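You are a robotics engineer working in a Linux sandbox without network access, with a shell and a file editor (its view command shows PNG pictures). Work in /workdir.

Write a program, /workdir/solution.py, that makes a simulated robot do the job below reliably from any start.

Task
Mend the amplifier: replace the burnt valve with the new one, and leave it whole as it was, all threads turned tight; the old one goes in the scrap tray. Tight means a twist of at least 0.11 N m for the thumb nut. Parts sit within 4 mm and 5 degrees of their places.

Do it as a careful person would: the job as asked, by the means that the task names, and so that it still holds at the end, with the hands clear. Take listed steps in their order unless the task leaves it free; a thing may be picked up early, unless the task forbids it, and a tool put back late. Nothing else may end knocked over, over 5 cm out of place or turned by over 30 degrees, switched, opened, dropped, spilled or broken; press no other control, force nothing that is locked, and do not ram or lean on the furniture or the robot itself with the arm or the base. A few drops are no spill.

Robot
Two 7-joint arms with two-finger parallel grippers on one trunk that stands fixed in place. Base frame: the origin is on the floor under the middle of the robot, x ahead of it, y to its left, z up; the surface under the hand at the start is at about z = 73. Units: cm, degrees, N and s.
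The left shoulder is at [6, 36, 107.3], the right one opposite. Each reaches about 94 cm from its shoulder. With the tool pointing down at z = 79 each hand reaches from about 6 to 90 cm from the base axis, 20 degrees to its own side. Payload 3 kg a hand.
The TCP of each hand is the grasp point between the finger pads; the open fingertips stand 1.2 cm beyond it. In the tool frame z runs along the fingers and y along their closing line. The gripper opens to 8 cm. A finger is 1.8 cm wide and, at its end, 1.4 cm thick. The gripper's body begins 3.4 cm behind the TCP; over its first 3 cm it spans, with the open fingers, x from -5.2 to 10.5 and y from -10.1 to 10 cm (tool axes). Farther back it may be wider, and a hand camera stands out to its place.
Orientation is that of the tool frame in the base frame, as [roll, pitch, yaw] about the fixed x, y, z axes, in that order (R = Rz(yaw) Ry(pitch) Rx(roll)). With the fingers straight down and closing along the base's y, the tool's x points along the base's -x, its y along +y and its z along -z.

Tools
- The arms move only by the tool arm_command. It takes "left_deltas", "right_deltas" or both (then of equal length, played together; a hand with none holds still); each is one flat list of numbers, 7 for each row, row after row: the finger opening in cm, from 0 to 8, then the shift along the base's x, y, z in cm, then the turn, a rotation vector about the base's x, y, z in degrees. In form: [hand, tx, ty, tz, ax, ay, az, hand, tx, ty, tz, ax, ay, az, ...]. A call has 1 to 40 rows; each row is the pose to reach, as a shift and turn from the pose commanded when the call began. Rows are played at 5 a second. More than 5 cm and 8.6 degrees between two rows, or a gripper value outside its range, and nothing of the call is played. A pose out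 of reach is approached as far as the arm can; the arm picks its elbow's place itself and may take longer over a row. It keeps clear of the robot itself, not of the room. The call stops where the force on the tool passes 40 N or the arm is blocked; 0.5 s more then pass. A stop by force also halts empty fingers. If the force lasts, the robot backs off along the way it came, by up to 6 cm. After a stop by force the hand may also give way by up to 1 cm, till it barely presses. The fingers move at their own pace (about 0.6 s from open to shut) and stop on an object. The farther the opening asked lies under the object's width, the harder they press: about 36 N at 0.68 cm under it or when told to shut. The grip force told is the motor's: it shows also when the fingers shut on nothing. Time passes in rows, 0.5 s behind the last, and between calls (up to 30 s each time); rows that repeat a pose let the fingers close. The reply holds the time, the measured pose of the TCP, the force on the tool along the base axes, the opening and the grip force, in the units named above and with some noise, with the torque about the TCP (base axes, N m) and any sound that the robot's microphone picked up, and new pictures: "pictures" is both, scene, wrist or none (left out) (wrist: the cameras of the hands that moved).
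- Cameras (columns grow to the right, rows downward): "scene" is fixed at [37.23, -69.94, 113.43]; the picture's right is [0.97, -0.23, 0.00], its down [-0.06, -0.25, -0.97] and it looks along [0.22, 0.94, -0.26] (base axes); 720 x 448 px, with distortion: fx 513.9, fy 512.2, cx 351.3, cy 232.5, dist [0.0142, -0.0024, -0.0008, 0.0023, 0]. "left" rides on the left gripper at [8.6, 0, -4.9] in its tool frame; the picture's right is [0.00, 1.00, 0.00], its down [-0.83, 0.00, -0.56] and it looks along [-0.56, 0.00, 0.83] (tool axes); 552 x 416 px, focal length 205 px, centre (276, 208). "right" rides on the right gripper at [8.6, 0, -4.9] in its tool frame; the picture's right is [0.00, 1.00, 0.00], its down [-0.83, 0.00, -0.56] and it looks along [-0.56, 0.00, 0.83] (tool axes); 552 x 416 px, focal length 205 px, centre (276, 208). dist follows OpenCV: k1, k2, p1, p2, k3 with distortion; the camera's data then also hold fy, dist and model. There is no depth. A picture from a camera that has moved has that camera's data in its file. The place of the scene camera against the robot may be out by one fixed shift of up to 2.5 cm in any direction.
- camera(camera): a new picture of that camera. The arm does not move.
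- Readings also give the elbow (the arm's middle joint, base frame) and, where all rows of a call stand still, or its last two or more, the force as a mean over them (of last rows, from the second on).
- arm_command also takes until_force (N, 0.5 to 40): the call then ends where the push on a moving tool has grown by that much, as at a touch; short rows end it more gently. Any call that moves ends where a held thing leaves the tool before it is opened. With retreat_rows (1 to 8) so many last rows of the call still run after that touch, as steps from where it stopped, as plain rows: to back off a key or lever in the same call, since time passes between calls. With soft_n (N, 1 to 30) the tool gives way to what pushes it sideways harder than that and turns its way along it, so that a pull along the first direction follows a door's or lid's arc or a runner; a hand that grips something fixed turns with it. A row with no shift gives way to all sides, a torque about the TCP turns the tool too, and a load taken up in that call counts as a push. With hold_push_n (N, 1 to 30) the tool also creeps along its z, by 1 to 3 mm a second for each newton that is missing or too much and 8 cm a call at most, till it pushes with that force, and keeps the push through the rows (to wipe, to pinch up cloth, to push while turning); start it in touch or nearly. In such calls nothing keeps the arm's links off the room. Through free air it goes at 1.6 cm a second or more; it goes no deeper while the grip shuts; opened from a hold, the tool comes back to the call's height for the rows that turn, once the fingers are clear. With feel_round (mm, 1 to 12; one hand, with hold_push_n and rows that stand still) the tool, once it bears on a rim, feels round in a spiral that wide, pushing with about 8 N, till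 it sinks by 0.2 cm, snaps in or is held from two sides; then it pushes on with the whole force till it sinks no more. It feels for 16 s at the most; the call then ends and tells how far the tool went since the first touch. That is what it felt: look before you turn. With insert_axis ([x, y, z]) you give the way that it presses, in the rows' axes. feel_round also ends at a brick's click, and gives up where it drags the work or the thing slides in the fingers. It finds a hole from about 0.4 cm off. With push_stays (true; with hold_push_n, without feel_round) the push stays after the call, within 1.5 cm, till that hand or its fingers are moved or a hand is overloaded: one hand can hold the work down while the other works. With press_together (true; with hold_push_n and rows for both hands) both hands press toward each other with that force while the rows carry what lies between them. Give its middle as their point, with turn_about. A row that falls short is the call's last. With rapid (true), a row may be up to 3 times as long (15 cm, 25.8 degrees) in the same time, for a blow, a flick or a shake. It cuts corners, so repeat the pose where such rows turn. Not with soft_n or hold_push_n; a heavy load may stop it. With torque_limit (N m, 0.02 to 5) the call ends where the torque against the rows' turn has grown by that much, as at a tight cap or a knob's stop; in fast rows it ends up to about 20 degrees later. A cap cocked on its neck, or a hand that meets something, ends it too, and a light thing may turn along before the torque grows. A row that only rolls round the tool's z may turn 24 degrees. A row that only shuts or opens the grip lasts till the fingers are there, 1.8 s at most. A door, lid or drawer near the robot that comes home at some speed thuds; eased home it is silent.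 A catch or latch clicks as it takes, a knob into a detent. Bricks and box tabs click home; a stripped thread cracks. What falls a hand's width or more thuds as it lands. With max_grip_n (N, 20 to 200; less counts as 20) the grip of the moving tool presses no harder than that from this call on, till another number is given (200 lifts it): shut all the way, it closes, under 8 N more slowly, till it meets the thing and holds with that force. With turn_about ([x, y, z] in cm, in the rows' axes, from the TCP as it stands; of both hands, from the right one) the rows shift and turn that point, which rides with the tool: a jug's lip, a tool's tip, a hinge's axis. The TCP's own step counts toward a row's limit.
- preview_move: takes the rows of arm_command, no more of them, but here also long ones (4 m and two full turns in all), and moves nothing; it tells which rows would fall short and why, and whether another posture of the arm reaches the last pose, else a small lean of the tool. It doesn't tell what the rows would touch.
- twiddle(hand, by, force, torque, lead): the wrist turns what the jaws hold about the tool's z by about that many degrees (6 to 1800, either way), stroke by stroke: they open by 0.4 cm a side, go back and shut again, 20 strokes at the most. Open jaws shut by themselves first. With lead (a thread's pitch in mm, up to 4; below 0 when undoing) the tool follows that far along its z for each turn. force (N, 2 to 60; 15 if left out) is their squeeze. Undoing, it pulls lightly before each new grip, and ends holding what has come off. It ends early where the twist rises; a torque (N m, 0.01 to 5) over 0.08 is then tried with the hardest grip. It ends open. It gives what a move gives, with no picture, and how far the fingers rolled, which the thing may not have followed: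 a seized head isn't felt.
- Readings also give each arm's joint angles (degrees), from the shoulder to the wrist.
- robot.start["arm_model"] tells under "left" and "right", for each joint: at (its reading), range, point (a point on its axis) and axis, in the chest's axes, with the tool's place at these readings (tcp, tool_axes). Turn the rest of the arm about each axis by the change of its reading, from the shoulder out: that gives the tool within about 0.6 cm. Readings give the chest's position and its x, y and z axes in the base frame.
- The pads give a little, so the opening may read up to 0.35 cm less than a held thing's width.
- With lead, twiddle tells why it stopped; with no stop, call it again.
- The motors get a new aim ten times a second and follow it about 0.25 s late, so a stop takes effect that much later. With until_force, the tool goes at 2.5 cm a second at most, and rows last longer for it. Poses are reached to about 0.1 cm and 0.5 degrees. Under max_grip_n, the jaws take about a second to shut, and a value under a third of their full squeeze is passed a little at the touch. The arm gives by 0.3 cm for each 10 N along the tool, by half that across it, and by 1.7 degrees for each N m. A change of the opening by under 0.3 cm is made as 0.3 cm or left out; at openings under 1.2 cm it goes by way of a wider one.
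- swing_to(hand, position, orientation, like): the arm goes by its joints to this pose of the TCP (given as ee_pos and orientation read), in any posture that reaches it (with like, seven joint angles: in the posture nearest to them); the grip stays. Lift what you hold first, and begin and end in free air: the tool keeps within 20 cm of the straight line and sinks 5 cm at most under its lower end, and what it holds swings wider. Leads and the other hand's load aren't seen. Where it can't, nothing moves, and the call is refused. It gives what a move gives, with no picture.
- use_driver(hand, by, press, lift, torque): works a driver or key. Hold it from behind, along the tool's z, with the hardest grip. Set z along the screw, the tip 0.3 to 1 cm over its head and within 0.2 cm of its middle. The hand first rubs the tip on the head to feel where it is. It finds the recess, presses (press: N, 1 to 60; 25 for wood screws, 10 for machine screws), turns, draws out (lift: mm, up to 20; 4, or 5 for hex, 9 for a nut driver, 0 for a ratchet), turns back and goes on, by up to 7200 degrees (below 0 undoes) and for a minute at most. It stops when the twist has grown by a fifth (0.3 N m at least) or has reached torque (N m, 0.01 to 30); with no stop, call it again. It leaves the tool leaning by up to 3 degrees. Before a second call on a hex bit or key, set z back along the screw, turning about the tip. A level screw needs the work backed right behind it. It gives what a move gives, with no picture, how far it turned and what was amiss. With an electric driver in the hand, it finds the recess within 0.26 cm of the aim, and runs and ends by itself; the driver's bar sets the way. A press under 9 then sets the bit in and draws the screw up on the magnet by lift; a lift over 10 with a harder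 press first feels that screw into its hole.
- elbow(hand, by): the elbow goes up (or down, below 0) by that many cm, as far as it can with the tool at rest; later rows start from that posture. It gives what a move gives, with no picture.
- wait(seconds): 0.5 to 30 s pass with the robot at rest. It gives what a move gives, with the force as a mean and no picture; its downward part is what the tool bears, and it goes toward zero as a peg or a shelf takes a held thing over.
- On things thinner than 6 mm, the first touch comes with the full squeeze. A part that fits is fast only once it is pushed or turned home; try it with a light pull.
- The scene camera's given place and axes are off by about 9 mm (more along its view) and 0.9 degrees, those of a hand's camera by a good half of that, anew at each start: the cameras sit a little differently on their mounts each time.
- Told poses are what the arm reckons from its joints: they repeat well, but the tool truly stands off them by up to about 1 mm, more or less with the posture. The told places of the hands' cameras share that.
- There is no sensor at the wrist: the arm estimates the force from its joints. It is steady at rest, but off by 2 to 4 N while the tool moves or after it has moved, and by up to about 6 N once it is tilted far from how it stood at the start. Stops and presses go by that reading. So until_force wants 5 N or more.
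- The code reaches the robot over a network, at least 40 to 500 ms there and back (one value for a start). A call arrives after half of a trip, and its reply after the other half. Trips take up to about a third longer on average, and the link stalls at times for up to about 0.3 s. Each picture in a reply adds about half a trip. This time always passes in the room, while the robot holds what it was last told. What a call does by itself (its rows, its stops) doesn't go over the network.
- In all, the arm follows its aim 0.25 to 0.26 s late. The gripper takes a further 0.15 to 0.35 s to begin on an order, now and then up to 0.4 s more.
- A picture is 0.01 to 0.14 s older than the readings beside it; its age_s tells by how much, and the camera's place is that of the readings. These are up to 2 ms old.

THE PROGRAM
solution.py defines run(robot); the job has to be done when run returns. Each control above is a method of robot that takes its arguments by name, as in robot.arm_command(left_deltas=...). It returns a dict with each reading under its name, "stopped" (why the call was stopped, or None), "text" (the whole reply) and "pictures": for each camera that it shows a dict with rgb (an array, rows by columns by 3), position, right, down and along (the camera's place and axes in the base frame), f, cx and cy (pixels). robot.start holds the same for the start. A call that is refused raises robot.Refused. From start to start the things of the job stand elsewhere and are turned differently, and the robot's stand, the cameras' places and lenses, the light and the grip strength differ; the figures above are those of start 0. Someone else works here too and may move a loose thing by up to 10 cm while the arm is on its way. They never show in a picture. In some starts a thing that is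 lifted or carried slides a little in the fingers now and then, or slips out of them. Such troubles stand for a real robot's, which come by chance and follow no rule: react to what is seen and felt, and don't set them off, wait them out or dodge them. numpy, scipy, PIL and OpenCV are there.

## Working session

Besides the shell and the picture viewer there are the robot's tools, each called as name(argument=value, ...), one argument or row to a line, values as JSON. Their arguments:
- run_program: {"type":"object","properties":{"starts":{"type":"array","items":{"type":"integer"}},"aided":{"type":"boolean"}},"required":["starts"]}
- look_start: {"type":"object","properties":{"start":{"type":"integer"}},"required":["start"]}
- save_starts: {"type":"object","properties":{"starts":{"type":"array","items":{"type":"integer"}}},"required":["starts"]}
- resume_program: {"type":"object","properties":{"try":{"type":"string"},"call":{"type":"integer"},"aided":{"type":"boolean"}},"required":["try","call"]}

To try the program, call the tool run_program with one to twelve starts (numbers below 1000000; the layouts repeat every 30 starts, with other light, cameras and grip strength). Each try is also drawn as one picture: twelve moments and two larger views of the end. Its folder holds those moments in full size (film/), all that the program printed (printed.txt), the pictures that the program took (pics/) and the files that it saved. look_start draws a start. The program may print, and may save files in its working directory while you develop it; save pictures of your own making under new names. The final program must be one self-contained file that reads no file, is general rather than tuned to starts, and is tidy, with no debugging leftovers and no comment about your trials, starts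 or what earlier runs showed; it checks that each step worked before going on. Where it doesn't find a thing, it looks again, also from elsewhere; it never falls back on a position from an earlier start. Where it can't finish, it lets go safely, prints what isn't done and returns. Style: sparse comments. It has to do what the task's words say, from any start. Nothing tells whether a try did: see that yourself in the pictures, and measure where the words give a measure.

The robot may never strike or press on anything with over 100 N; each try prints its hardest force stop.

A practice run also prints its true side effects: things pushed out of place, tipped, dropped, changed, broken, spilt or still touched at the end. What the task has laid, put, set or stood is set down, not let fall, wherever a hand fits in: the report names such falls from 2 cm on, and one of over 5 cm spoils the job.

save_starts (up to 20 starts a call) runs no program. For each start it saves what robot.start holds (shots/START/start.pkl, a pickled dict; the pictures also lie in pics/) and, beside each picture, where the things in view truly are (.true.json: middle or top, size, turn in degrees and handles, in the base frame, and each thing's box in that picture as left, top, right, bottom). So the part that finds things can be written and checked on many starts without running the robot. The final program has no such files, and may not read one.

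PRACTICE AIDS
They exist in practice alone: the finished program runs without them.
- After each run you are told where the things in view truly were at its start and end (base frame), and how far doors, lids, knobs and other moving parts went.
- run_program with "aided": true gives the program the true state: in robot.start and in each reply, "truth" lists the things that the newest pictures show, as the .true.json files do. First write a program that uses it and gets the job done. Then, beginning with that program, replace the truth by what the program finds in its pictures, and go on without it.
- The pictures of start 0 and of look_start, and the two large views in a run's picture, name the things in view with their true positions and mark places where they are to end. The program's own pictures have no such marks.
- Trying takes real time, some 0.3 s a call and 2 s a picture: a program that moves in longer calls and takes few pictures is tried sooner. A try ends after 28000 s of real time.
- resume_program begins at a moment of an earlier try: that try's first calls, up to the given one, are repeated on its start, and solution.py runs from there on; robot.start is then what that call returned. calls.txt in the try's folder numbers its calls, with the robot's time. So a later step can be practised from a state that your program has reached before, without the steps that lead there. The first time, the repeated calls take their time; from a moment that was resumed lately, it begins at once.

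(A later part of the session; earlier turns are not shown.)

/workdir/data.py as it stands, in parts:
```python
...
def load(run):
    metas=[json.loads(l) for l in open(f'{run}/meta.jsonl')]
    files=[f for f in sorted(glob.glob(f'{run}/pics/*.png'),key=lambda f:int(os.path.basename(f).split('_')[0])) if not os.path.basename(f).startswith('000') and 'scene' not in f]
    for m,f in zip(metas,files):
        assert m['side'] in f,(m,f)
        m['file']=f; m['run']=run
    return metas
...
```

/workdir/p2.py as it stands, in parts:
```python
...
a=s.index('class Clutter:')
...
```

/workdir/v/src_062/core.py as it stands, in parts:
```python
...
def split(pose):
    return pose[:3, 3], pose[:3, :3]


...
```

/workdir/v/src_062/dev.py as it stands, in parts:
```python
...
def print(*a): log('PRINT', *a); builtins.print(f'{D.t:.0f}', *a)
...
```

run_program(
  starts=[1020,1021,1022,1023,1024,1025,1026,1027,1028,1029,1030,1031],
  aided=false,
)

```text
start 1020: the program ran to its end; ended at 1477 s after 676 calls; force stops 1, the hardest at 40 N; side effects: none; picture: runs/062_start1020/film.png
truly, at the start (base frame, cm): valve cage middle [58.6, 9.0, 85.5], turned -90.0 degrees; valve middle [58.6, 10.2, 83.3], turned -90.0 degrees; valve middle [45.5, -5.3, 74.5], turned 46.0 degrees; thumb nut middle [55.8, 17.8, 89.5], turned -90.0 degrees; thumb nut middle [61.4, 17.8, 89.5], turned -90.0 degrees; thumb nut middle [55.8, 0.2, 89.5], turned -90.0 degrees; thumb nut middle [61.4, 0.2, 89.5], turned -90.0 degrees; burnt valve middle [58.6, 4.4, 83.3], turned -90.0 degrees; scrap top [68.3, -14.0, 73.4], turned -90.0 degrees; valve holder middle [55.3, -12.5, 73.9], turned -90.0 degrees; covered pickup middle [56.8, -27.3, 74.2], turned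 -94.0 degrees; valve amp middle [61.2, 9.0, 81.4], turned -90.0 degrees; open-coil pickup middle [56.8, -34.5, 74.2], turned -87.0 degrees; scrap tray middle [68.3, -14.0, 74.6], turned -90.0 degrees; tailpiece middle [71.3, -28.0, 73.7], turned -93.0 degrees; guitar bridge middle [70.8, -34.5, 73.6], turned -86.0 degrees
truly, at the end (base frame, cm): valve cage middle [58.7, 9.1, 85.5], turned -90.0 degrees; valve middle [58.6, 10.2, 83.3], turned -90.0 degrees; valve middle [58.6, 4.4, 83.3], turned -171.0 degrees; thumb nut middle [55.8, 17.8, 89.5], turned -113.0 degrees; thumb nut middle [61.4, 17.8, 89.5], turned -111.0 degrees; thumb nut middle [55.8, 0.2, 89.5], turned 134.0 degrees; thumb nut middle [61.4, 0.2, 89.5], turned -105.0 degrees; burnt valve middle [68.9, -13.9, 74.9], turned 0.0 degrees; scrap top [68.4, -14.0, 73.4], turned -90.0 degrees; saddle box middle [52.1, 55.0, 73.8], turned -94.0 degrees; open-coil pickup middle [56.8, -34.5, 74.2], turned -87.0 degrees; jack box middle [59.7, 54.8, 73.9], turned -87.0 degrees; pick tin middle [52.3, 64.5, 73.8], turned -85.0 degrees; covered pickup middle [56.8, -27.3, 74.2], turned -94.0 degrees; guitar body middle [65.7, -63.0, 77.0], turned -90.0 degrees; pin box middle [59.9, 64.2, 73.8], turned -96.0 degrees
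truly, parts that move: brown parts box right side turns from 90 (shut) to 0 (open) degrees: 0 at the start, 0 to 0 on the way, 0 at the end; brown parts box right back ear turns from 90 (shut) to 0 (open) degrees: 0 at the start, 0 to 0 on the way, 0 at the end; brown parts box right front ear turns from 90 (shut) to 0 (open) degrees: -0 at the start, -0 to -0 on the way, -0 at the end
Setback: the thumb nut slipped out of the fingers
Setback: the thumb nut slipped out of the fingers
The amplifier is mended.

start 1021: the program ran to its end; ended at 1297 s after 563 calls; force stops 0; side effects: none; picture: runs/062_start1021/film.png
truly, at the start (base frame, cm): valve cage middle [63.6, 19.0, 85.5], turned -90.0 degrees; valve middle [63.6, 20.2, 83.3], turned -90.0 degrees; valve middle [47.7, -4.8, 74.6], turned 177.0 degrees; thumb nut middle [60.8, 27.8, 89.5], turned -90.0 degrees; thumb nut middle [66.4, 27.8, 89.5], turned -90.0 degrees; thumb nut middle [60.8, 10.2, 89.5], turned -90.0 degrees; thumb nut middle [66.4, 10.2, 89.5], turned -90.0 degrees; burnt valve middle [63.6, 14.4, 83.3], turned -90.0 degrees; scrap top [73.3, -4.0, 73.4], turned -90.0 degrees; valve amp middle [66.1, 19.0, 81.4], turned -90.0 degrees; covered pickup middle [61.8, -17.3, 74.2], turned -94.0 degrees; open-coil pickup middle [61.8, -24.5, 74.2], turned -87.0 degrees; valve holder middle [60.3, -2.5, 73.9], turned -90.0 degrees
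truly, at the end (base frame, cm): valve cage middle [63.6, 18.9, 85.5], turned -90.0 degrees; thumb nut middle [60.8, 27.8, 89.5], turned -99.0 degrees; thumb nut middle [66.4, 27.8, 89.5], turned -92.0 degrees; thumb nut middle [66.4, 10.2, 89.5], turned -102.0 degrees; burnt valve middle [73.5, -3.9, 74.9], turned -1.0 degrees; scrap top [73.3, -4.0, 73.4], turned -90.0 degrees; guitar body middle [70.7, -53.0, 77.0], turned -90.0 degrees; open-coil pickup middle [61.8, -24.5, 74.2], turned -87.0 degrees
truly, parts that move: brown parts box right side turns from 90 (shut) to 0 (open) degrees: 0 at the start, 0 to 0 on the way, 0 at the end; brown parts box right back ear turns from 90 (shut) to 0 (open) degrees: 0 at the start, 0 to 0 on the way, 0 at the end; brown parts box right front ear turns from 90 (shut) to 0 (open) degrees: -0 at the start, -0 to -0 on the way, -0 at the end; brown parts box right lid wing turns from 90 (shut) to 0 (open) degrees: 0 at the start, 0 to 0 on the way, 0 at the end
The amplifier is mended.

start 1022: the program ran to its end; ended at 1379 s after 608 calls; force stops 0; side effects: none; picture: runs/062_start1022/film.png
truly, at the start (base frame, cm): valve cage middle [58.6, 9.0, 85.5], turned -90.0 degrees; valve middle [58.6, 10.2, 83.3], turned -90.0 degrees; valve middle [44.1, -7.9, 74.5], turned 129.0 degrees; thumb nut middle [55.8, 17.8, 89.5], turned -90.0 degrees; thumb nut middle [61.4, 17.8, 89.5], turned -90.0 degrees; thumb nut middle [55.8, 0.2, 89.5], turned -90.0 degrees; thumb nut middle [61.4, 0.2, 89.5], turned -90.0 degrees; burnt valve middle [58.6, 4.4, 83.3], turned -90.0 degrees; scrap top [68.3, -14.0, 73.4], turned -90.0 degrees; covered pickup middle [56.8, -27.3, 74.2], turned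 -94.0 degrees; valve holder middle [55.3, -12.5, 73.9], turned -90.0 degrees; scrap tray middle [68.3, -14.0, 74.6], turned -90.0 degrees; open-coil pickup middle [56.8, -34.5, 74.2], turned -87.0 degrees; tailpiece middle [71.3, -28.0, 73.7], turned -93.0 degrees
truly, at the end (base frame, cm): valve cage middle [58.7, 9.0, 85.5], turned -90.0 degrees; valve middle [58.6, 10.2, 83.3], turned -90.0 degrees; valve middle [58.6, 4.4, 83.3], turned -171.0 degrees; thumb nut middle [55.8, 17.8, 89.5], turned -106.0 degrees; thumb nut middle [61.4, 17.8, 89.5], turned -110.0 degrees; thumb nut middle [55.8, 0.2, 89.5], turned -110.0 degrees; thumb nut middle [61.4, 0.2, 89.5], turned -108.0 degrees; burnt valve middle [68.7, -13.9, 74.9], turned 0.0 degrees; scrap top [68.4, -14.0, 73.4], turned -90.0 degrees; saddle box middle [52.1, 55.0, 73.8], turned -94.0 degrees; open-coil pickup middle [56.8, -34.5, 74.2], turned -87.0 degrees; jack box middle [59.7, 54.8, 73.9], turned -87.0 degrees; pick tin middle [52.3, 64.5, 73.8], turned -85.0 degrees; covered pickup middle [56.8, -27.3, 74.2], turned -94.0 degrees; guitar body middle [65.7, -63.0, 77.0], turned -90.0 degrees; pin box middle [59.9, 64.2, 73.8], turned -96.0 degrees
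truly, parts that move: brown parts box right side turns from 90 (shut) to 0 (open) degrees: 0 at the start, 0 to 0 on the way, 0 at the end; brown parts box right front ear turns from 90 (shut) to 0 (open) degrees: -0 at the start, -0 to -0 on the way, -0 at the end
Setback: the valve cage slipped out of the fingers
The amplifier is mended.

start 1023: the program ran to its end; ended at 3340 s after 1148 calls; force stops 0; side effects: none; picture: runs/062_start1023/film.png
truly, at the start (base frame, cm): valve cage middle [58.6, 9.0, 85.5], turned -90.0 degrees; valve middle [58.6, 10.2, 83.3], turned -90.0 degrees; valve middle [38.2, -0.2, 74.5], turned 176.0 degrees; thumb nut middle [55.8, 17.8, 89.5], turned -90.0 degrees; thumb nut middle [61.4, 17.8, 89.5], turned -90.0 degrees; thumb nut middle [55.8, 0.2, 89.5], turned -90.0 degrees; thumb nut middle [61.4, 0.2, 89.5], turned -90.0 degrees; burnt valve middle [58.6, 4.4, 83.3], turned -90.0 degrees; scrap top [68.3, -14.0, 73.4], turned -90.0 degrees; valve amp middle [61.1, 9.0, 81.4], turned -90.0 degrees; covered pickup middle [56.8, -27.3, 74.2], turned -94.0 degrees; valve holder middle [55.3, -12.5, 73.9], turned -90.0 degrees; scrap tray middle [68.3, -14.0, 74.6], turned -90.0 degrees; open-coil pickup middle [56.8, -34.5, 74.2], turned -87.0 degrees; tailpiece middle [71.3, -28.0, 73.7], turned -93.0 degrees; guitar bridge middle [70.8, -34.5, 73.6], turned -86.0 degrees
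truly, at the end (base frame, cm): valve damper middle [58.6, 7.4, 87.3], turned -90.0 degrees; valve cage middle [41.3, 35.7, 78.1], turned -82.0 degrees; valve middle [58.6, 4.4, 83.3], turned 167.0 degrees; thumb nut middle [46.6, 25.5, 73.6], turned -77.0 degrees; thumb nut middle [47.8, 31.7, 73.6], turned -79.0 degrees; thumb nut middle [42.0, -13.4, 73.6], turned -88.0 degrees; thumb nut middle [47.6, -13.5, 73.6], turned -86.0 degrees; burnt valve middle [67.8, -13.7, 74.9], turned 2.0 degrees; scrap top [68.4, -14.0, 73.4], turned -90.0 degrees; open-coil pickup middle [56.8, -34.5, 74.2], turned -87.0 degrees; covered pickup middle [56.8, -27.3, 74.2], turned -94.0 degrees; guitar body middle [65.7, -63.0, 77.0], turned -90.0 degrees; guitar bridge middle [70.8, -34.5, 73.6], turned -86.0 degrees
truly, parts that move: brown parts box right side turns from 90 (shut) to 0 (open) degrees: 0 at the start, 0 to 0 on the way, 0 at the end; brown parts box right back ear turns from 90 (shut) to 0 (open) degrees: 0 at the start, 0 to 0 on the way, 0 at the end; brown parts box right lid wing turns from 90 (shut) to 0 (open) degrees: 0 at the start, 0 to 0 on the way, 0 at the end; brown parts box right front ear turns from 90 (shut) to 0 (open) degrees: -0 at the start, -0 to -0 on the way, -0 at the end
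Setback: the valve damper slipped out of the fingers
Setback: the valve cage slipped out of the fingers
Setback: the valve cage is no longer where it was seen
Setback: the valve cage lay where no hand could grasp it
Setback: the valve cage is not to be found
Setback: the valve cage is not to be found
Setback: the valve cage lay where no hand could grasp it
Setback: the valve cage lay where no hand could grasp it
Setback: the valve cage lay where no hand could grasp it
Setback: the valve cage is not to be found
Setback: the valve cage is not to be found
Setback: the valve cage lay where no hand could grasp it
Setback: the valve cage is not to be found
Setback: the valve cage lay where no hand could grasp it
Setback: the valve cage lay where no hand could grasp it
Setback: the valve cage lay where no hand could grasp it
Setback: the valve cage is not to be found
Setback: the valve cage lay where no hand could grasp it
Setback: the valve cage is no longer where it was seen
Setback: the valve cage lay where no hand could grasp it
Setback: the valve cage lay where no hand could grasp it
Not done: put the cage back; turn a thumb nut tight; turn a thumb nut tight; turn a thumb nut tight; turn a thumb nut tight

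start 1024: the program ran to its end; ended at 1494 s after 659 calls; force stops 0; side effects: none; picture: runs/062_start1024/film.png
truly, at the start (base frame, cm): valve cage middle [58.6, 9.0, 85.5], turned -90.0 degrees; valve middle [58.6, 10.2, 83.3], turned -90.0 degrees; valve middle [38.7, -13.5, 74.6], turned -3.0 degrees; thumb nut middle [55.8, 17.8, 89.5], turned -90.0 degrees; thumb nut middle [61.4, 17.8, 89.5], turned -90.0 degrees; thumb nut middle [55.8, 0.2, 89.5], turned -90.0 degrees; thumb nut middle [61.4, 0.2, 89.5], turned -90.0 degrees; burnt valve middle [58.6, 4.4, 83.3], turned -90.0 degrees; scrap top [68.3, -14.0, 73.4], turned -90.0 degrees; valve amp middle [61.2, 9.0, 81.4], turned -90.0 degrees; valve holder middle [55.3, -12.5, 73.9], turned -90.0 degrees; covered pickup middle [56.8, -27.3, 74.2], turned -94.0 degrees; open-coil pickup middle [56.8, -34.5, 74.2], turned -87.0 degrees; scrap tray middle [68.3, -14.0, 74.6], turned -90.0 degrees; jack box middle [59.7, 54.8, 73.9], turned -87.0 degrees; saddle box middle [52.1, 55.0, 73.8], turned -94.0 degrees
truly, at the end (base frame, cm): valve cage middle [58.6, 9.0, 85.5], turned -90.0 degrees; valve middle [58.6, 10.2, 83.3], turned -90.0 degrees; valve middle [58.6, 4.4, 83.3], turned -180.0 degrees; thumb nut middle [55.8, 17.8, 89.5], turned -92.0 degrees; thumb nut middle [61.4, 17.8, 89.5], turned -102.0 degrees; thumb nut middle [55.8, 0.2, 89.5], turned -108.0 degrees; thumb nut middle [61.4, 0.2, 89.5], turned -121.0 degrees; burnt valve middle [68.1, -13.9, 75.0], turned 2.0 degrees; scrap top [68.2, -14.1, 73.4], turned -90.0 degrees; saddle box middle [52.1, 55.0, 73.8], turned -94.0 degrees; open-coil pickup middle [56.8, -34.5, 74.2], turned -87.0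 degrees; jack box middle [59.7, 54.8, 73.9], turned -87.0 degrees; pick tin middle [52.3, 64.5, 73.8], turned -85.0 degrees; covered pickup middle [56.8, -27.3, 74.2], turned -94.0 degrees; guitar body middle [65.7, -63.0, 77.0], turned -90.0 degrees; pin box middle [59.9, 64.2, 73.8], turned -96.0 degrees
truly, parts that move: brown parts box right side turns from 90 (shut) to 0 (open) degrees: 0 at the start, 0 to 0 on the way, 0 at the end; brown parts box right back ear turns from 90 (shut) to 0 (open) degrees: 0 at the start, 0 to 0 on the way, 0 at the end; brown parts box right front ear turns from 90 (shut) to 0 (open) degrees: -0 at the start, -0 to -0 on the way, -0 at the end
Setback: the thumb nut slipped out of the fingers
The amplifier is mended.

start 1025: the program ran to its end; ended at 1587 s after 697 calls; force stops 0; side effects: none; picture: runs/062_start1025/film.png
truly, at the start (base frame, cm): valve cage middle [58.6, 9.0, 85.5], turned -90.0 degrees; valve middle [58.6, 10.2, 83.3], turned -90.0 degrees; valve middle [47.3, -0.7, 74.5], turned 107.0 degrees; thumb nut middle [55.8, 17.8, 89.5], turned -90.0 degrees; thumb nut middle [61.4, 17.8, 89.5], turned -90.0 degrees; thumb nut middle [55.8, 0.2, 89.5], turned -90.0 degrees; thumb nut middle [61.4, 0.2, 89.5], turned -90.0 degrees; burnt valve middle [58.6, 4.4, 83.3], turned -90.0 degrees; scrap top [68.3, -14.0, 73.4], turned -90.0 degrees; scrap tray middle [68.3, -14.0, 74.6], turned -90.0 degrees; covered pickup middle [56.8, -27.3, 74.2], turned -94.0 degrees; valve holder middle [55.3, -12.5, 73.9], turned -90.0 degrees; tailpiece middle [71.3, -28.0, 73.7], turned -93.0 degrees; open-coil pickup middle [56.8, -34.5, 74.2], turned -87.0 degrees; valve amp middle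 [61.1, 9.0, 81.4], turned -90.0 degrees; guitar bridge middle [70.8, -34.5, 73.6], turned -86.0 degrees
truly, at the end (base frame, cm): valve cage middle [58.6, 9.0, 85.5], turned -89.0 degrees; valve middle [58.5, 10.2, 83.3], turned -90.0 degrees; valve middle [58.5, 4.4, 83.3], turned 171.0 degrees; thumb nut middle [55.7, 17.8, 89.5], turned -71.0 degrees; thumb nut middle [61.3, 17.8, 89.5], turned -108.0 degrees; thumb nut middle [55.8, 0.2, 89.5], turned -103.0 degrees; thumb nut middle [61.4, 0.2, 89.5], turned 95.0 degrees; burnt valve middle [68.7, -13.9, 74.9], turned 0.0 degrees; scrap top [68.4, -14.0, 73.4], turned -90.0 degrees; saddle box middle [52.1, 55.0, 73.8], turned -94.0 degrees; open-coil pickup middle [56.8, -34.5, 74.2], turned -87.0 degrees; jack box middle [59.7, 54.8, 73.9], turned -87.0 degrees; pick tin middle [52.3, 64.5, 73.8], turned -85.0 degrees; covered pickup middle [56.8, -27.3, 74.2], turned -94.0 degrees; guitar body middle [65.7, -63.0, 77.0], turned -90.0 degrees; pin box middle [59.9, 64.2, 73.8], turned -96.0 degrees
truly, parts that move: brown parts box right lid wing turns from 90 (shut) to 0 (open) degrees: 0 at the start, 0 to 0 on the way, 0 at the end; brown parts box right side turns from 90 (shut) to 0 (open) degrees: 0 at the start, 0 to 0 on the way, 0 at the end; brown parts box right back ear turns from 90 (shut) to 0 (open) degrees: 0 at the start, 0 to 0 on the way, 0 at the end; brown parts box right front ear turns from 90 (shut) to 0 (open) degrees: -0 at the start, -0 to -0 on the way, -0 at the end
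Setback: the thumb nut slipped out of the fingers
Setback: the valve damper slipped out of the fingers
Setback: the fingers did not get hold of the valve cage
Setback: the fingers did not get hold of the valve cage
Setback: the valve cage is no longer where it was seen
Setback: the thumb nut slipped out of the fingers
The amplifier is mended.

start 1026: the program ran to its end; ended at 1411 s after 579 calls; force stops 0; side effects: none; picture: runs/062_start1026/film.png
truly, at the start (base frame, cm): valve cage middle [58.6, 19.0, 85.5], turned -90.0 degrees; valve middle [58.6, 20.2, 83.3], turned -90.0 degrees; valve middle [42.1, 7.0, 74.5], turned 56.0 degrees; thumb nut middle [55.8, 27.8, 89.5], turned -90.0 degrees; thumb nut middle [61.4, 27.8, 89.5], turned -90.0 degrees; thumb nut middle [55.8, 10.2, 89.5], turned -90.0 degrees; thumb nut middle [61.4, 10.2, 89.5], turned -90.0 degrees; burnt valve middle [58.6, 14.4, 83.3], turned -90.0 degrees; scrap top [68.3, -4.0, 73.4], turned -90.0 degrees; covered pickup middle [56.8, -17.3, 74.2], turned -94.0 degrees; valve amp middle [61.1, 19.0, 81.4], turned -90.0 degrees; open-coil pickup middle [56.8, -24.5, 74.2], turned -87.0 degrees; valve holder middle [55.3, -2.5, 73.9], turned -90.0 degrees; scrap tray middle [68.3, -4.0, 74.6], turned -90.0 degrees; tailpiece middle [71.3, -18.0, 73.7], turned -93.0 degrees
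truly, at the end (base frame, cm): valve cage middle [58.6, 19.0, 85.5], turned -90.0 degrees; valve middle [58.6, 20.2, 83.3], turned -90.0 degrees; valve middle [58.6, 14.4, 83.3], turned -171.0 degrees; thumb nut middle [55.7, 27.8, 89.5], turned -104.0 degrees; thumb nut middle [61.3, 27.8, 89.5], turned -107.0 degrees; thumb nut middle [55.8, 10.2, 89.5], turned -100.0 degrees; thumb nut middle [61.4, 10.2, 89.5], turned -101.0 degrees; burnt valve middle [68.6, -3.6, 74.9], turned 0.0 degrees; scrap top [68.3, -4.0, 73.4], turned -90.0 degrees; guitar body middle [65.7, -53.0, 77.0], turned -90.0 degrees; saddle box middle [52.1, 65.0, 73.8], turned -94.0 degrees; jack box middle [59.7, 64.8, 73.9], turned -87.0 degrees; open-coil pickup middle [56.8, -24.5, 74.2], turned -87.0 degrees; valve amp middle [61.1, 19.0, 81.4], turned -90.0 degrees
truly, parts that move: brown parts box right back ear turns from 90 (shut) to 0 (open) degrees: 0 at the start, 0 to 0 on the way, 0 at the end; brown parts box right side turns from 90 (shut) to 0 (open) degrees: 0 at the start, 0 to 0 on the way, 0 at the end; brown parts box right front ear turns from 90 (shut) to 0 (open) degrees: -0 at the start, -0 to -0 on the way, -0 at the end
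The amplifier is mended.

start 1027: the program ran to its end; ended at 1564 s after 601 calls; force stops 0; side effects: none; picture: runs/062_start1027/film.png
truly, at the start (base frame, cm): valve cage middle [58.6, 9.0, 85.5], turned -90.0 degrees; valve middle [58.6, 10.2, 83.3], turned -90.0 degrees; valve middle [43.3, -17.5, 74.6], turned -167.0 degrees; thumb nut middle [55.8, 17.8, 89.5], turned -90.0 degrees; thumb nut middle [61.4, 17.8, 89.5], turned -90.0 degrees; thumb nut middle [55.8, 0.2, 89.5], turned -90.0 degrees; thumb nut middle [61.4, 0.2, 89.5], turned -90.0 degrees; burnt valve middle [58.6, 4.4, 83.3], turned -90.0 degrees; scrap top [68.3, -14.0, 73.4], turned -90.0 degrees; scrap tray middle [68.3, -14.0, 74.6], turned -90.0 degrees; valve amp middle [61.1, 9.0, 81.4], turned -90.0 degrees; valve holder middle [55.3, -12.5, 73.9], turned -90.0 degrees; tailpiece middle [71.3, -28.0, 73.7], turned -93.0 degrees; covered pickup middle [56.8, -27.3, 74.2], turned -94.0 degrees; guitar bridge middle [70.8, -34.5, 73.6], turned -86.0 degrees; open-coil pickup middle [56.8, -34.5, 74.2], turned -87.0 degrees
truly, at the end (base frame, cm): valve cage middle [58.6, 9.0, 85.5], turned -90.0 degrees; valve middle [58.6, 10.2, 83.3], turned -90.0 degrees; valve middle [58.6, 4.4, 83.3], turned 159.0 degrees; thumb nut middle [55.8, 17.8, 89.5], turned -108.0 degrees; thumb nut middle [61.4, 17.8, 89.5], turned -86.0 degrees; thumb nut middle [55.8, 0.2, 89.5], turned -101.0 degrees; thumb nut middle [61.4, 0.2, 89.5], turned -104.0 degrees; burnt valve middle [68.5, -13.7, 74.9], turned 0.0 degrees; scrap top [68.3, -14.0, 73.4], turned -90.0 degrees; open-coil pickup middle [56.8, -34.5, 74.2], turned -87.0 degrees; covered pickup middle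 [56.8, -27.3, 74.2], turned -94.0 degrees; guitar body middle [65.7, -63.0, 77.0], turned -90.0 degrees; guitar bridge middle [70.8, -34.5, 73.6], turned -86.0 degrees
truly, parts that move: brown parts box right side turns from 90 (shut) to 0 (open) degrees: 0 at the start, 0 to 0 on the way, 0 at the end; brown parts box right back ear turns from 90 (shut) to 0 (open) degrees: 0 at the start, 0 to 0 on the way, 0 at the end; brown parts box right front ear turns from 90 (shut) to 0 (open) degrees: -0 at the start, -0 to -0 on the way, -0 at the end
The amplifier is mended.

start 1028: the program ran to its end; ended at 1402 s after 592 calls; force stops 0; side effects: none; picture: runs/062_start1028/film.png
truly, at the start (base frame, cm): valve cage middle [58.6, 4.0, 85.5], turned -90.0 degrees; valve middle [58.6, 5.2, 83.3], turned -90.0 degrees; valve middle [45.0, -7.4, 74.5], turned 120.0 degrees; thumb nut middle [55.8, 12.8, 89.5], turned -90.0 degrees; thumb nut middle [61.4, 12.8, 89.5], turned -90.0 degrees; thumb nut middle [55.8, -4.8, 89.5], turned -90.0 degrees; thumb nut middle [61.4, -4.8, 89.5], turned -90.0 degrees; burnt valve middle [58.6, -0.6, 83.3], turned -90.0 degrees; scrap top [68.3, -19.0, 73.4], turned -90.0 degrees; covered pickup middle [56.8, -32.3, 74.2], turned -94.0 degrees; open-coil pickup middle [56.8, -39.5, 74.2], turned -87.0 degrees; valve holder middle [55.3, -17.5, 73.9], turned -90.0 degrees; scrap tray middle [68.3, -19.0, 74.6], turned -90.0 degrees; tailpiece middle [71.3, -33.0, 73.7], turned -93.0 degrees; guitar bridge middle [70.8, -39.5, 73.6], turned -86.0 degrees; jack box middle [59.7, 49.8, 73.9], turned -87.0 degrees
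truly, at the end (base frame, cm): valve cage middle [58.6, 4.0, 85.5], turned -90.0 degrees; valve middle [58.6, 5.2, 83.3], turned -90.0 degrees; valve middle [58.6, -0.6, 83.3], turned 171.0 degrees; thumb nut middle [55.7, 12.8, 89.5], turned -86.0 degrees; thumb nut middle [61.3, 12.8, 89.5], turned -93.0 degrees; thumb nut middle [55.8, -4.8, 89.5], turned -100.0 degrees; thumb nut middle [61.4, -4.8, 89.5], turned -95.0 degrees; burnt valve middle [68.5, -18.9, 74.9], turned 0.0 degrees; scrap top [68.3, -19.0, 73.4], turned -90.0 degrees; saddle box middle [52.1, 50.0, 73.8], turned -94.0 degrees; open-coil pickup middle [56.8, -39.5, 74.2], turned -87.0 degrees; jack box middle [59.7, 49.8, 73.9], turned -87.0 degrees; pick tin middle [52.3, 59.5, 73.8], turned -85.0 degrees; covered pickup middle [56.8, -32.3, 74.2], turned -94.0 degrees; pin box middle [59.9, 59.2, 73.8], turned -96.0 degrees; brown parts box right side middle [44.9, 68.9, 73.1], turned to 0.0 degrees (shut 90.0, open 0.0)
truly, parts that move: brown parts box right side turns from 90 (shut) to 0 (open) degrees: 0 at the start, 0 to 0 on the way, 0 at the end; brown parts box right back ear turns from 90 (shut) to 0 (open) degrees: 0 at the start, 0 to 0 on the way, 0 at the end; brown parts box right front ear turns from 90 (shut) to 0 (open) degrees: -0 at the start, -0 to -0 on the way, -0 at the end
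Setback: the thumb nut slipped out of the fingers
The amplifier is mended.

start 1029: the program ran to its end; ended at 1497 s after 689 calls; force stops 0; side effects: none; picture: runs/062_start1029/film.png
truly, at the start (base frame, cm): valve cage middle [58.6, 4.0, 85.5], turned -90.0 degrees; valve middle [58.6, 5.2, 83.3], turned -90.0 degrees; valve middle [43.1, -15.4, 74.6], turned 127.0 degrees; thumb nut middle [55.8, 12.8, 89.5], turned -90.0 degrees; thumb nut middle [61.4, 12.8, 89.5], turned -90.0 degrees; thumb nut middle [55.8, -4.8, 89.5], turned -90.0 degrees; thumb nut middle [61.4, -4.8, 89.5], turned -90.0 degrees; burnt valve middle [58.6, -0.6, 83.3], turned -90.0 degrees; scrap top [68.3, -19.0, 73.4], turned -90.0 degrees; valve holder middle [55.3, -17.5, 73.9], turned -90.0 degrees; covered pickup middle [56.8, -32.3, 74.2], turned -94.0 degrees; valve amp middle [61.1, 4.0, 81.4], turned -90.0 degrees; scrap tray middle [68.3, -19.0, 74.6], turned -90.0 degrees; open-coil pickup middle [56.8, -39.5, 74.2], turned -87.0 degrees
truly, at the end (base frame, cm): valve cage middle [58.7, 4.0, 85.5], turned -90.0 degrees; valve middle [58.6, 5.2, 83.3], turned -90.0 degrees; valve middle [58.6, -0.6, 83.3], turned 179.0 degrees; thumb nut middle [55.8, 12.8, 89.5], turned -106.0 degrees; thumb nut middle [61.4, 12.8, 89.5], turned -106.0 degrees; thumb nut middle [55.8, -4.8, 89.5], turned -106.0 degrees; thumb nut middle [61.4, -4.8, 89.5], turned -82.0 degrees; burnt valve middle [68.7, -18.7, 74.9], turned 0.0 degrees; scrap top [68.4, -19.0, 73.4], turned -90.0 degrees; open-coil pickup middle [56.8, -39.5, 74.2], turned -87.0 degrees; covered pickup middle [56.8, -32.3, 74.2], turned -94.0 degrees; guitar body middle [65.7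, -68.0, 77.0], turned -90.0 degrees; guitar bridge middle [70.8, -39.5, 73.6], turned -86.0 degrees
truly, parts that move: brown parts box right back ear turns from 90 (shut) to 0 (open) degrees: 0 at the start, 0 to 0 on the way, 0 at the end; brown parts box right side turns from 90 (shut) to 0 (open) degrees: 0 at the start, 0 to 0 on the way, 0 at the end
Setback: the thumb nut slipped out of the fingers
Setback: the thumb nut is no longer where it was seen
Setback: the thumb nut slipped out of the fingers
Setback: the thumb nut slipped out of the fingers
The amplifier is mended.

start 1030: the program ran to its end; ended at 1341 s after 583 calls; force stops 0; side effects: none; picture: runs/062_start1030/film.png
truly, at the start (base frame, cm): valve cage middle [68.6, -1.0, 85.5], turned -90.0 degrees; valve middle [68.6, 0.2, 83.3], turned -90.0 degrees; valve middle [58.6, -19.1, 74.5], turned -177.0 degrees; thumb nut middle [65.8, 7.8, 89.5], turned -90.0 degrees; thumb nut middle [71.4, 7.8, 89.5], turned -90.0 degrees; thumb nut middle [65.8, -9.8, 89.5], turned -90.0 degrees; thumb nut middle [71.4, -9.8, 89.5], turned -90.0 degrees; burnt valve middle [68.6, -5.6, 83.3], turned -90.0 degrees; scrap top [78.3, -24.0, 73.4], turned -90.0 degrees; valve amp middle [71.2, -1.0, 81.4], turned -90.0 degrees; covered pickup middle [66.8, -37.3, 74.2], turned -94.0 degrees; valve holder middle [65.3, -22.5, 73.9], turned -90.0 degrees; open-coil pickup middle [66.8, -44.5, 74.2], turned -87.0 degrees
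truly, at the end (base frame, cm): valve cage middle [68.6, -1.1, 85.5], turned -90.0 degrees; valve middle [68.6, 0.2, 83.3], turned -90.0 degrees; valve middle [68.6, -5.6, 83.3], turned -170.0 degrees; thumb nut middle [65.8, 7.8, 89.5], turned -108.0 degrees; thumb nut middle [71.4, 7.8, 89.5], turned -93.0 degrees; thumb nut middle [65.8, -9.8, 89.5], turned -102.0 degrees; thumb nut middle [71.4, -9.8, 89.5], turned -107.0 degrees; burnt valve middle [78.4, -23.9, 75.0], turned 2.0 degrees; scrap top [78.3, -24.1, 73.4], turned -90.0 degrees; open-coil pickup middle [66.8, -44.5, 74.2], turned -87.0 degrees; covered pickup middle [66.8, -37.3, 74.2], turned -94.0 degrees
truly, parts that move: brown parts box right side turns from 90 (shut) to 0 (open) degrees: 0 at the start, 0 to 0 on the way, 0 at the end; brown parts box right back ear turns from 90 (shut) to 0 (open) degrees: 0 at the start, 0 to 0 on the way, 0 at the end; brown parts box right front ear turns from 90 (shut) to 0 (open) degrees: -0 at the start, -0 to -0 on the way, -0 at the end; brown parts box right lid wing turns from 90 (shut) to 0 (open) degrees: 0 at the start, 0 to 0 on the way, 0 at the end
The amplifier is mended.

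start 1031: the program ran to its end; ended at 1587 s after 759 calls; force stops 0; side effects: none; picture: runs/062_start1031/film.png
truly, at the start (base frame, cm): valve cage middle [58.6, 9.0, 85.5], turned -90.0 degrees; valve middle [58.6, 10.2, 83.3], turned -90.0 degrees; valve middle [45.5, -11.3, 74.5], turned -154.0 degrees; thumb nut middle [55.8, 17.8, 89.5], turned -90.0 degrees; thumb nut middle [61.4, 17.8, 89.5], turned -90.0 degrees; thumb nut middle [55.8, 0.2, 89.5], turned -90.0 degrees; thumb nut middle [61.4, 0.2, 89.5], turned -90.0 degrees; burnt valve middle [58.6, 4.4, 83.3], turned -90.0 degrees; scrap top [68.3, -14.0, 73.4], turned -90.0 degrees; scrap tray middle [68.3, -14.0, 74.6], turned -90.0 degrees; valve holder middle [55.3, -12.5, 73.9], turned -90.0 degrees; covered pickup middle [56.8, -27.3, 74.2], turned -94.0 degrees; tailpiece middle [71.3, -28.0, 73.7], turned -93.0 degrees
truly, at the end (base frame, cm): valve cage middle [58.6, 9.1, 85.5], turned -90.0 degrees; valve middle [58.6, 10.2, 83.3], turned -90.0 degrees; valve middle [58.6, 4.4, 83.3], turned -141.0 degrees; thumb nut middle [55.8, 17.8, 89.5], turned -9.0 degrees; thumb nut middle [61.4, 17.8, 89.5], turned -103.0 degrees; thumb nut middle [61.4, 0.2, 89.5], turned -98.0 degrees; burnt valve middle [68.8, -13.7, 74.9], turned -1.0 degrees; scrap top [68.4, -14.0, 73.4], turned -90.0 degrees; open-coil pickup middle [56.8, -34.5, 74.2], turned -87.0 degrees; covered pickup middle [56.8, -27.3, 74.2], turned -94.0 degrees; guitar body middle [65.7, -63.0, 77.0], turned -90.0 degrees; guitar bridge middle [70.8, -34.5, 73.6], turned -86.0 degrees
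truly, parts that move: brown parts box right side turns from 90 (shut) to 0 (open) degrees: 0 at the start, 0 to 0 on the way, 0 at the end; brown parts box right back ear turns from 90 (shut) to 0 (open) degrees: 0 at the start, 0 to 0 on the way, 0 at the end; brown parts box right front ear turns from 90 (shut) to 0 (open) degrees: -0 at the start, -0 to -0 on the way, -0 at the end
Setback: the new valve slipped out of the fingers
Setback: the valve damper is no longer where it was seen
Setback: the thumb nut slipped out of the fingers
The amplifier is mended.
```

```bash
cd /workdir; ls runs/062_start1023 runs/062_start1023/film; ls runs/062_start1023/pics | wc -l; head -c 1200 runs/062_start1023/calls.txt; grep -n -i "force\|stop" runs/062_start1020/calls.txt | grep -v until_force | head -20 | cut -c1-250
```

```text
runs/062_start1023:
calls.txt
film
film.png
pics
printed.txt
solution.py

runs/062_start1023/film:
00_0s.png
01_80s.png
02_165s.png
03_266s.png
04_528s.png
05_810s.png
06_1118s.png
07_1541s.png
08_2110s.png
09_2468s.png
10_2892s.png
11_3340s.png
818
1 2.5 s arm_command
2 4.3 s arm_command
3 4.5 s camera
4 7.8 s arm_command
5 8.1 s camera
6 10.1 s arm_command
7 10.4 s camera
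8 13.6 s arm_command
9 13.8 s camera
10 15.9 s arm_command
11 16.1 s camera
12 18.1 s arm_command
13 18.4 s camera
14 20.4 s arm_command
15 20.6 s camera
16 25.8 s arm_command
17 29.5 s arm_command
18 29.8 s camera
19 33.0 s arm_command
20 33.3 s camera
21 35.3 s arm_command
22 35.5 s camera
23 38.3 s arm_command
24 38.5 s camera
25 40.5 s arm_command
26 40.7 s camera
27 42.7 s arm_command
28 43.0 s camera
29 45.0 s arm_command
30 45.3 s camera
31 50.8 s arm_command
32 51.0 s camera
33 51.5 s preview_move
34 53.7 s arm_command
35 53.9 s camera
36 56.9 s arm_command
37 58.0 s arm_command
38 59.1 s arm_command
39 60.9 s arm_command
40 67.2 s arm_command
41 73.5 s arm_command
42 79.7 s arm_command
43 85.8 s arm_command
44 92.1 s arm_command
45 98.5 s arm_command
46 105.0 s arm_command
47 111.1 s arm_command
48 117.4 s arm_command
49 123.7 s arm_command
50 127.3 s arm_command
51 128.8 s arm_command
52 130.9 s arm_command
53 132.6 s arm_command
54 134.6 s arm_command
55 135.8 s arm_command
56 137.9 s arm_command
57 140.0 s arm_command
58 141.2 s arm_command
59 1
```

View /workdir/runs/062_start1023/film.png

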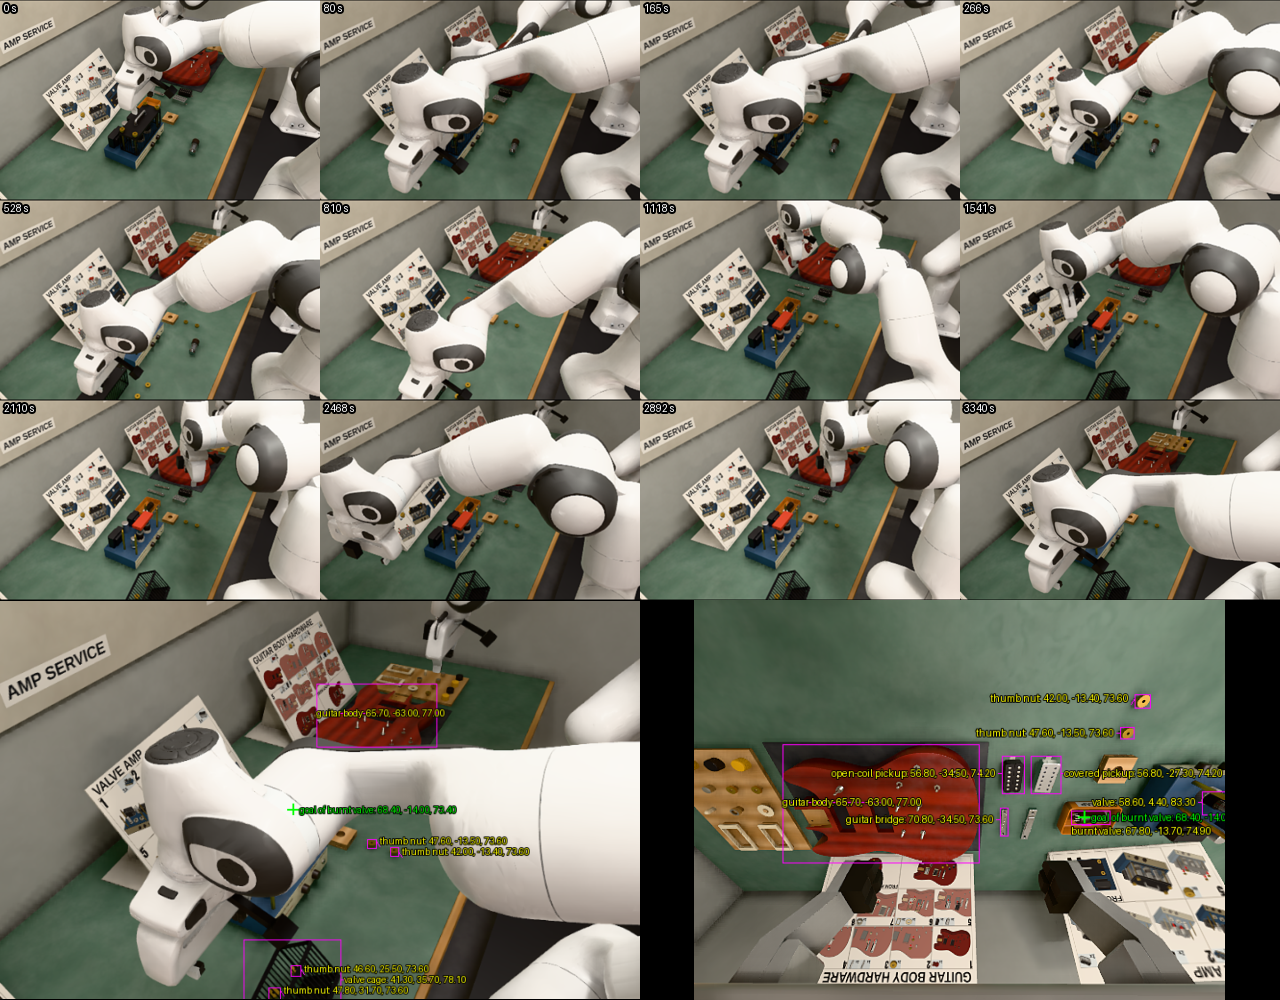

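```bash
cd /workdir && ls runs/062_start1023/pics | sed -n '150,200p' | tr '\n' ' '; cat runs/062_start1023/pics/080_left.json 2>/dev/null | head -40; grep -n "wait" runs/062_start1023/calls.txt | head -5; python3 - <<'E'
L=[l.split() for l in open('/workdir/runs/062_start1023/calls.txt')]
n=0
for l in L:
    if l[3]=='camera': n+=1
    if l[3]=='wait' and n<140: print(l,n)
E
```

```text
1121_left.png 1123_left.json 1123_left.png 1125_left.json 1125_left.png 1128_left.json 1128_left.png 1130_left.json 1130_left.png 1133_left.json 1133_left.png 1142_left.json 1142_left.png 1148_left.json 1148_left.png 1150_left.json 1150_left.png 1152_left.json 1152_left.png 1154_left.json 1154_left.png 1156_left.json 1156_left.png 1158_left.json 1158_left.png 1160_left.json 1160_left.png 1162_left.json 1162_left.png 1164_left.json 1164_left.png 1166_left.json 1166_left.png 1168_left.json 1168_left.png 1170_left.json 1170_left.png 1172_left.json 1172_left.png 1174_left.json 1174_left.png 1176_left.json 1176_left.png 1178_left.json 1178_left.png 1180_left.json 1180_left.png 1182_left.json 1182_left.png 1188_left.json 1188_left.png 304:304 750.4 s wait
373:373 867.4 s wait
420:420 1000.1 s wait
460:460 1132.3 s wait
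499:499 1260.9 s wait
['304', '750.4', 's', 'wait'] 44
['373', '867.4', 's', 'wait'] 60
['420', '1000.1', 's', 'wait'] 80
['460', '1132.3', 's', 'wait'] 98
['499', '1260.9', 's', 'wait'] 116
['538', '1387.3', 's', 'wait'] 134
```

```bash
cd /workdir && python3 - <<'E'
import glob,cv2,numpy as np,re
F=sorted(glob.glob('runs/062_start1023/pics/*_left.png')+glob.glob('runs/062_start1023/pics/*_right.png'),key=lambda f:int(f.split('/')[-1].split('_')[0]))
print(len(F)); sel=F[60:72]; print([f.split('/')[-1] for f in sel])
I=[cv2.resize(cv2.imread(f),(414,312)) for f in sel]
cv2.imwrite('v/a.png',np.vstack([np.hstack(I[k:k+4]) for k in (0,4,8)]))
E
sed -n 360,395p runs/062_start1023/calls.txt | tr '\n' ';'
```

```text
408
['417_left.png', '420_left.png', '430_left.png', '432_left.png', '434_left.png', '436_left.png', '438_left.png', '441_left.png', '443_left.png', '445_left.png', '447_left.png', '449_left.png']
360 847.1 s arm_command;361 847.4 s camera;362 848.0 s preview_move;363 851.3 s arm_command;364 852.5 s arm_command;365 852.7 s camera;366 854.3 s arm_command;367 854.5 s camera;368 855.9 s arm_command;369 858.5 s arm_command;370 860.4 s arm_command;371 862.2 s arm_command;372 863.6 s arm_command;373 867.4 s wait;374 868.7 s arm_command;375 869.8 s arm_command;376 871.5 s arm_command;377 871.8 s camera;378 877.9 s arm_command;379 878.2 s camera;380 881.9 s arm_command;381 882.1 s camera;382 891.8 s arm_command;383 892.0 s camera;384 898.1 s arm_command;385 898.4 s camera;386 902.1 s arm_command;387 902.3 s camera;388 909.6 s arm_command;389 909.9 s camera;390 916.0 s arm_command;391 916.2 s camera;392 919.9 s arm_command;393 920.2 s camera;394 929.9 s arm_command;395 930.1 s camera;
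```

View /workdir/v/a.png

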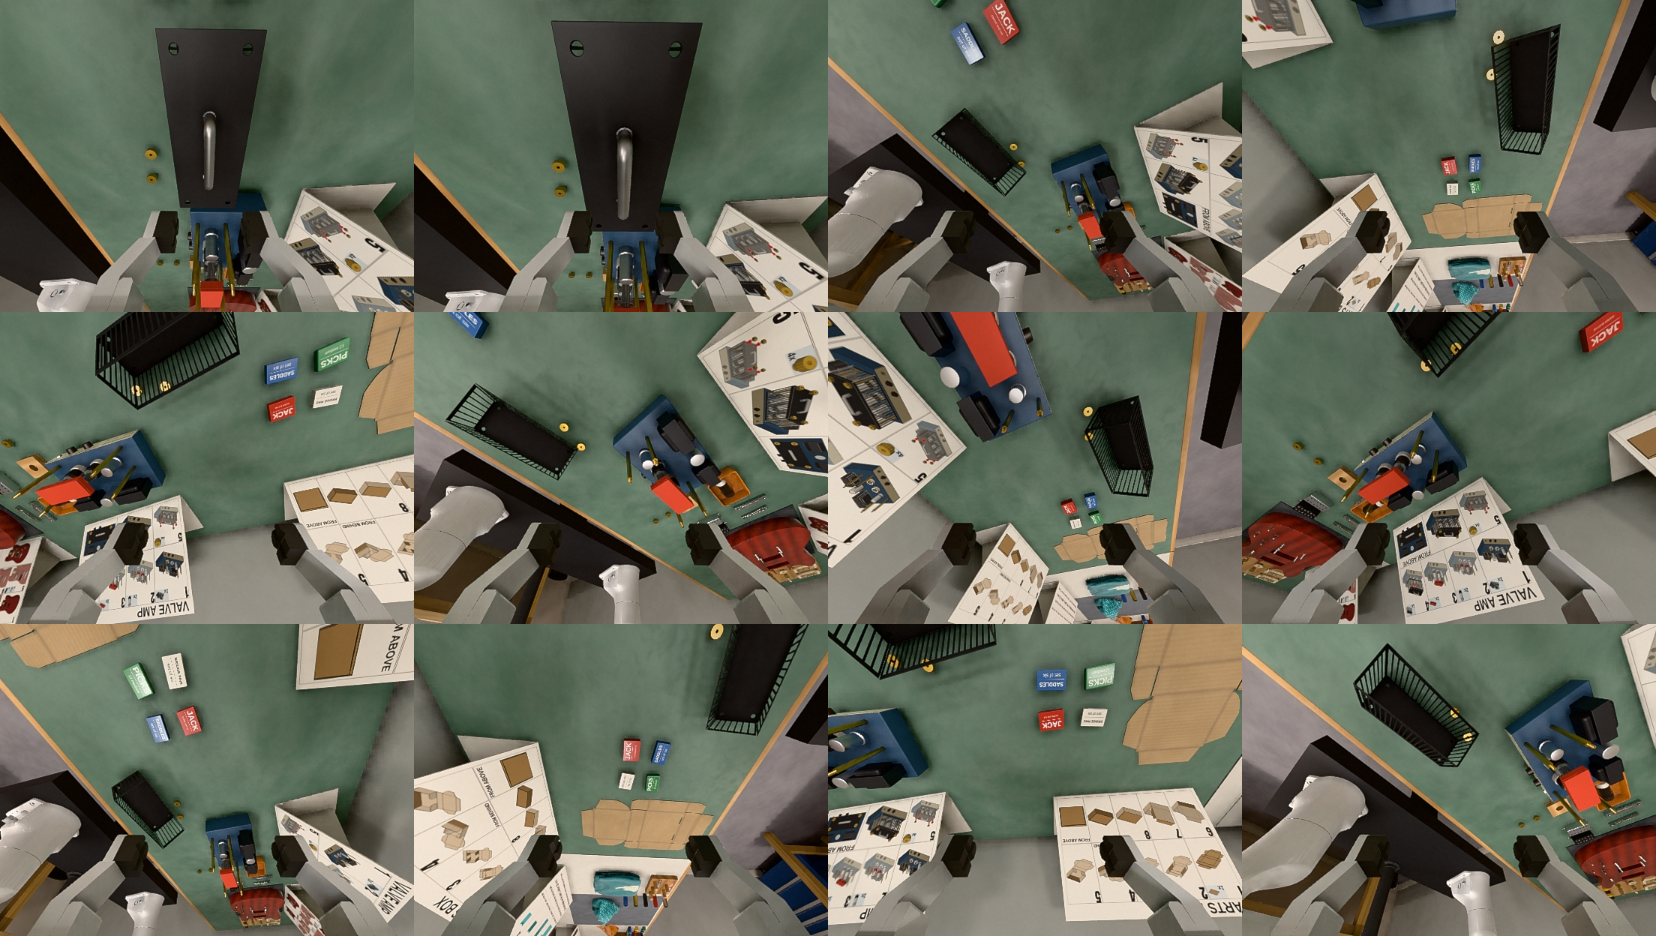

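```bash
cd /workdir && cat data.py; cat runs/062_start1023/pics/430_left.json | head -c 900; echo; python3 - <<'E'
from data import *
import glob
for run in sorted(glob.glob('runs/0[56]*')):
    try: M=load(run)
    except Exception: continue
    S=[]
    for m in M:
        if m['tag'].startswith('find_fallen'):
            for t in m['truth']:
                if t['name']=='valve cage':
                    k=(tuple(np.round(t['centre'])),t['tilt'])
                    if k not in S and t['tilt']>3: S.append(k)
    if S: print(run,[(tuple(map(int,a)),b) for a,b in S])
E
```

```text
import json,glob,numpy as np,cv2,os
def load(run):
    metas=[json.loads(l) for l in open(f'{run}/meta.jsonl')]
    files=[f for f in sorted(glob.glob(f'{run}/pics/*.png'),key=lambda f:int(os.path.basename(f).split('_')[0])) if not os.path.basename(f).startswith('000') and 'scene' not in f]
    for m,f in zip(metas,files):
        assert m['side'] in f,(m,f)
        m['file']=f; m['run']=run
    return metas
def pic(m):
    P=json.load(open(m['file'].replace('.png','.json'))); P['rgb']=cv2.imread(m['file'])[...,::-1].copy(); return P
def show(run,ns,out='v/a.png',cols=3,scale=1.0):
    from mont import mont
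    M={m['n']:m for m in load(run)}
    mont([M[n]['file'] for n in ns],out,cols,scale,[f"{n} {M[n]['tag']}" for n in ns])
if __name__=='__main__':
    import sys
    show('runs/'+sys.argv[1],[int(x) for x in sys.argv[4:]],cols=int(sys.argv[2]),scale=float(sys.argv[3]))
{"position": [62.99, 48.12, 110.88], "right": [0.8848, -0.4659, 0.0015], "down": [-0.3865, -0.7324, 0.5605], "along": [-0.26, -0.4965, -0.8282], "f": 205.4, "cx": 276.0, "cy": 208.0, "age_s": 0.028}
runs/059_start157 [((56, 57, 79), 166)]
runs/059_start166 [((27, 36, 77), 90)]
runs/061_start157 [((56, 57, 79), 166)]
```

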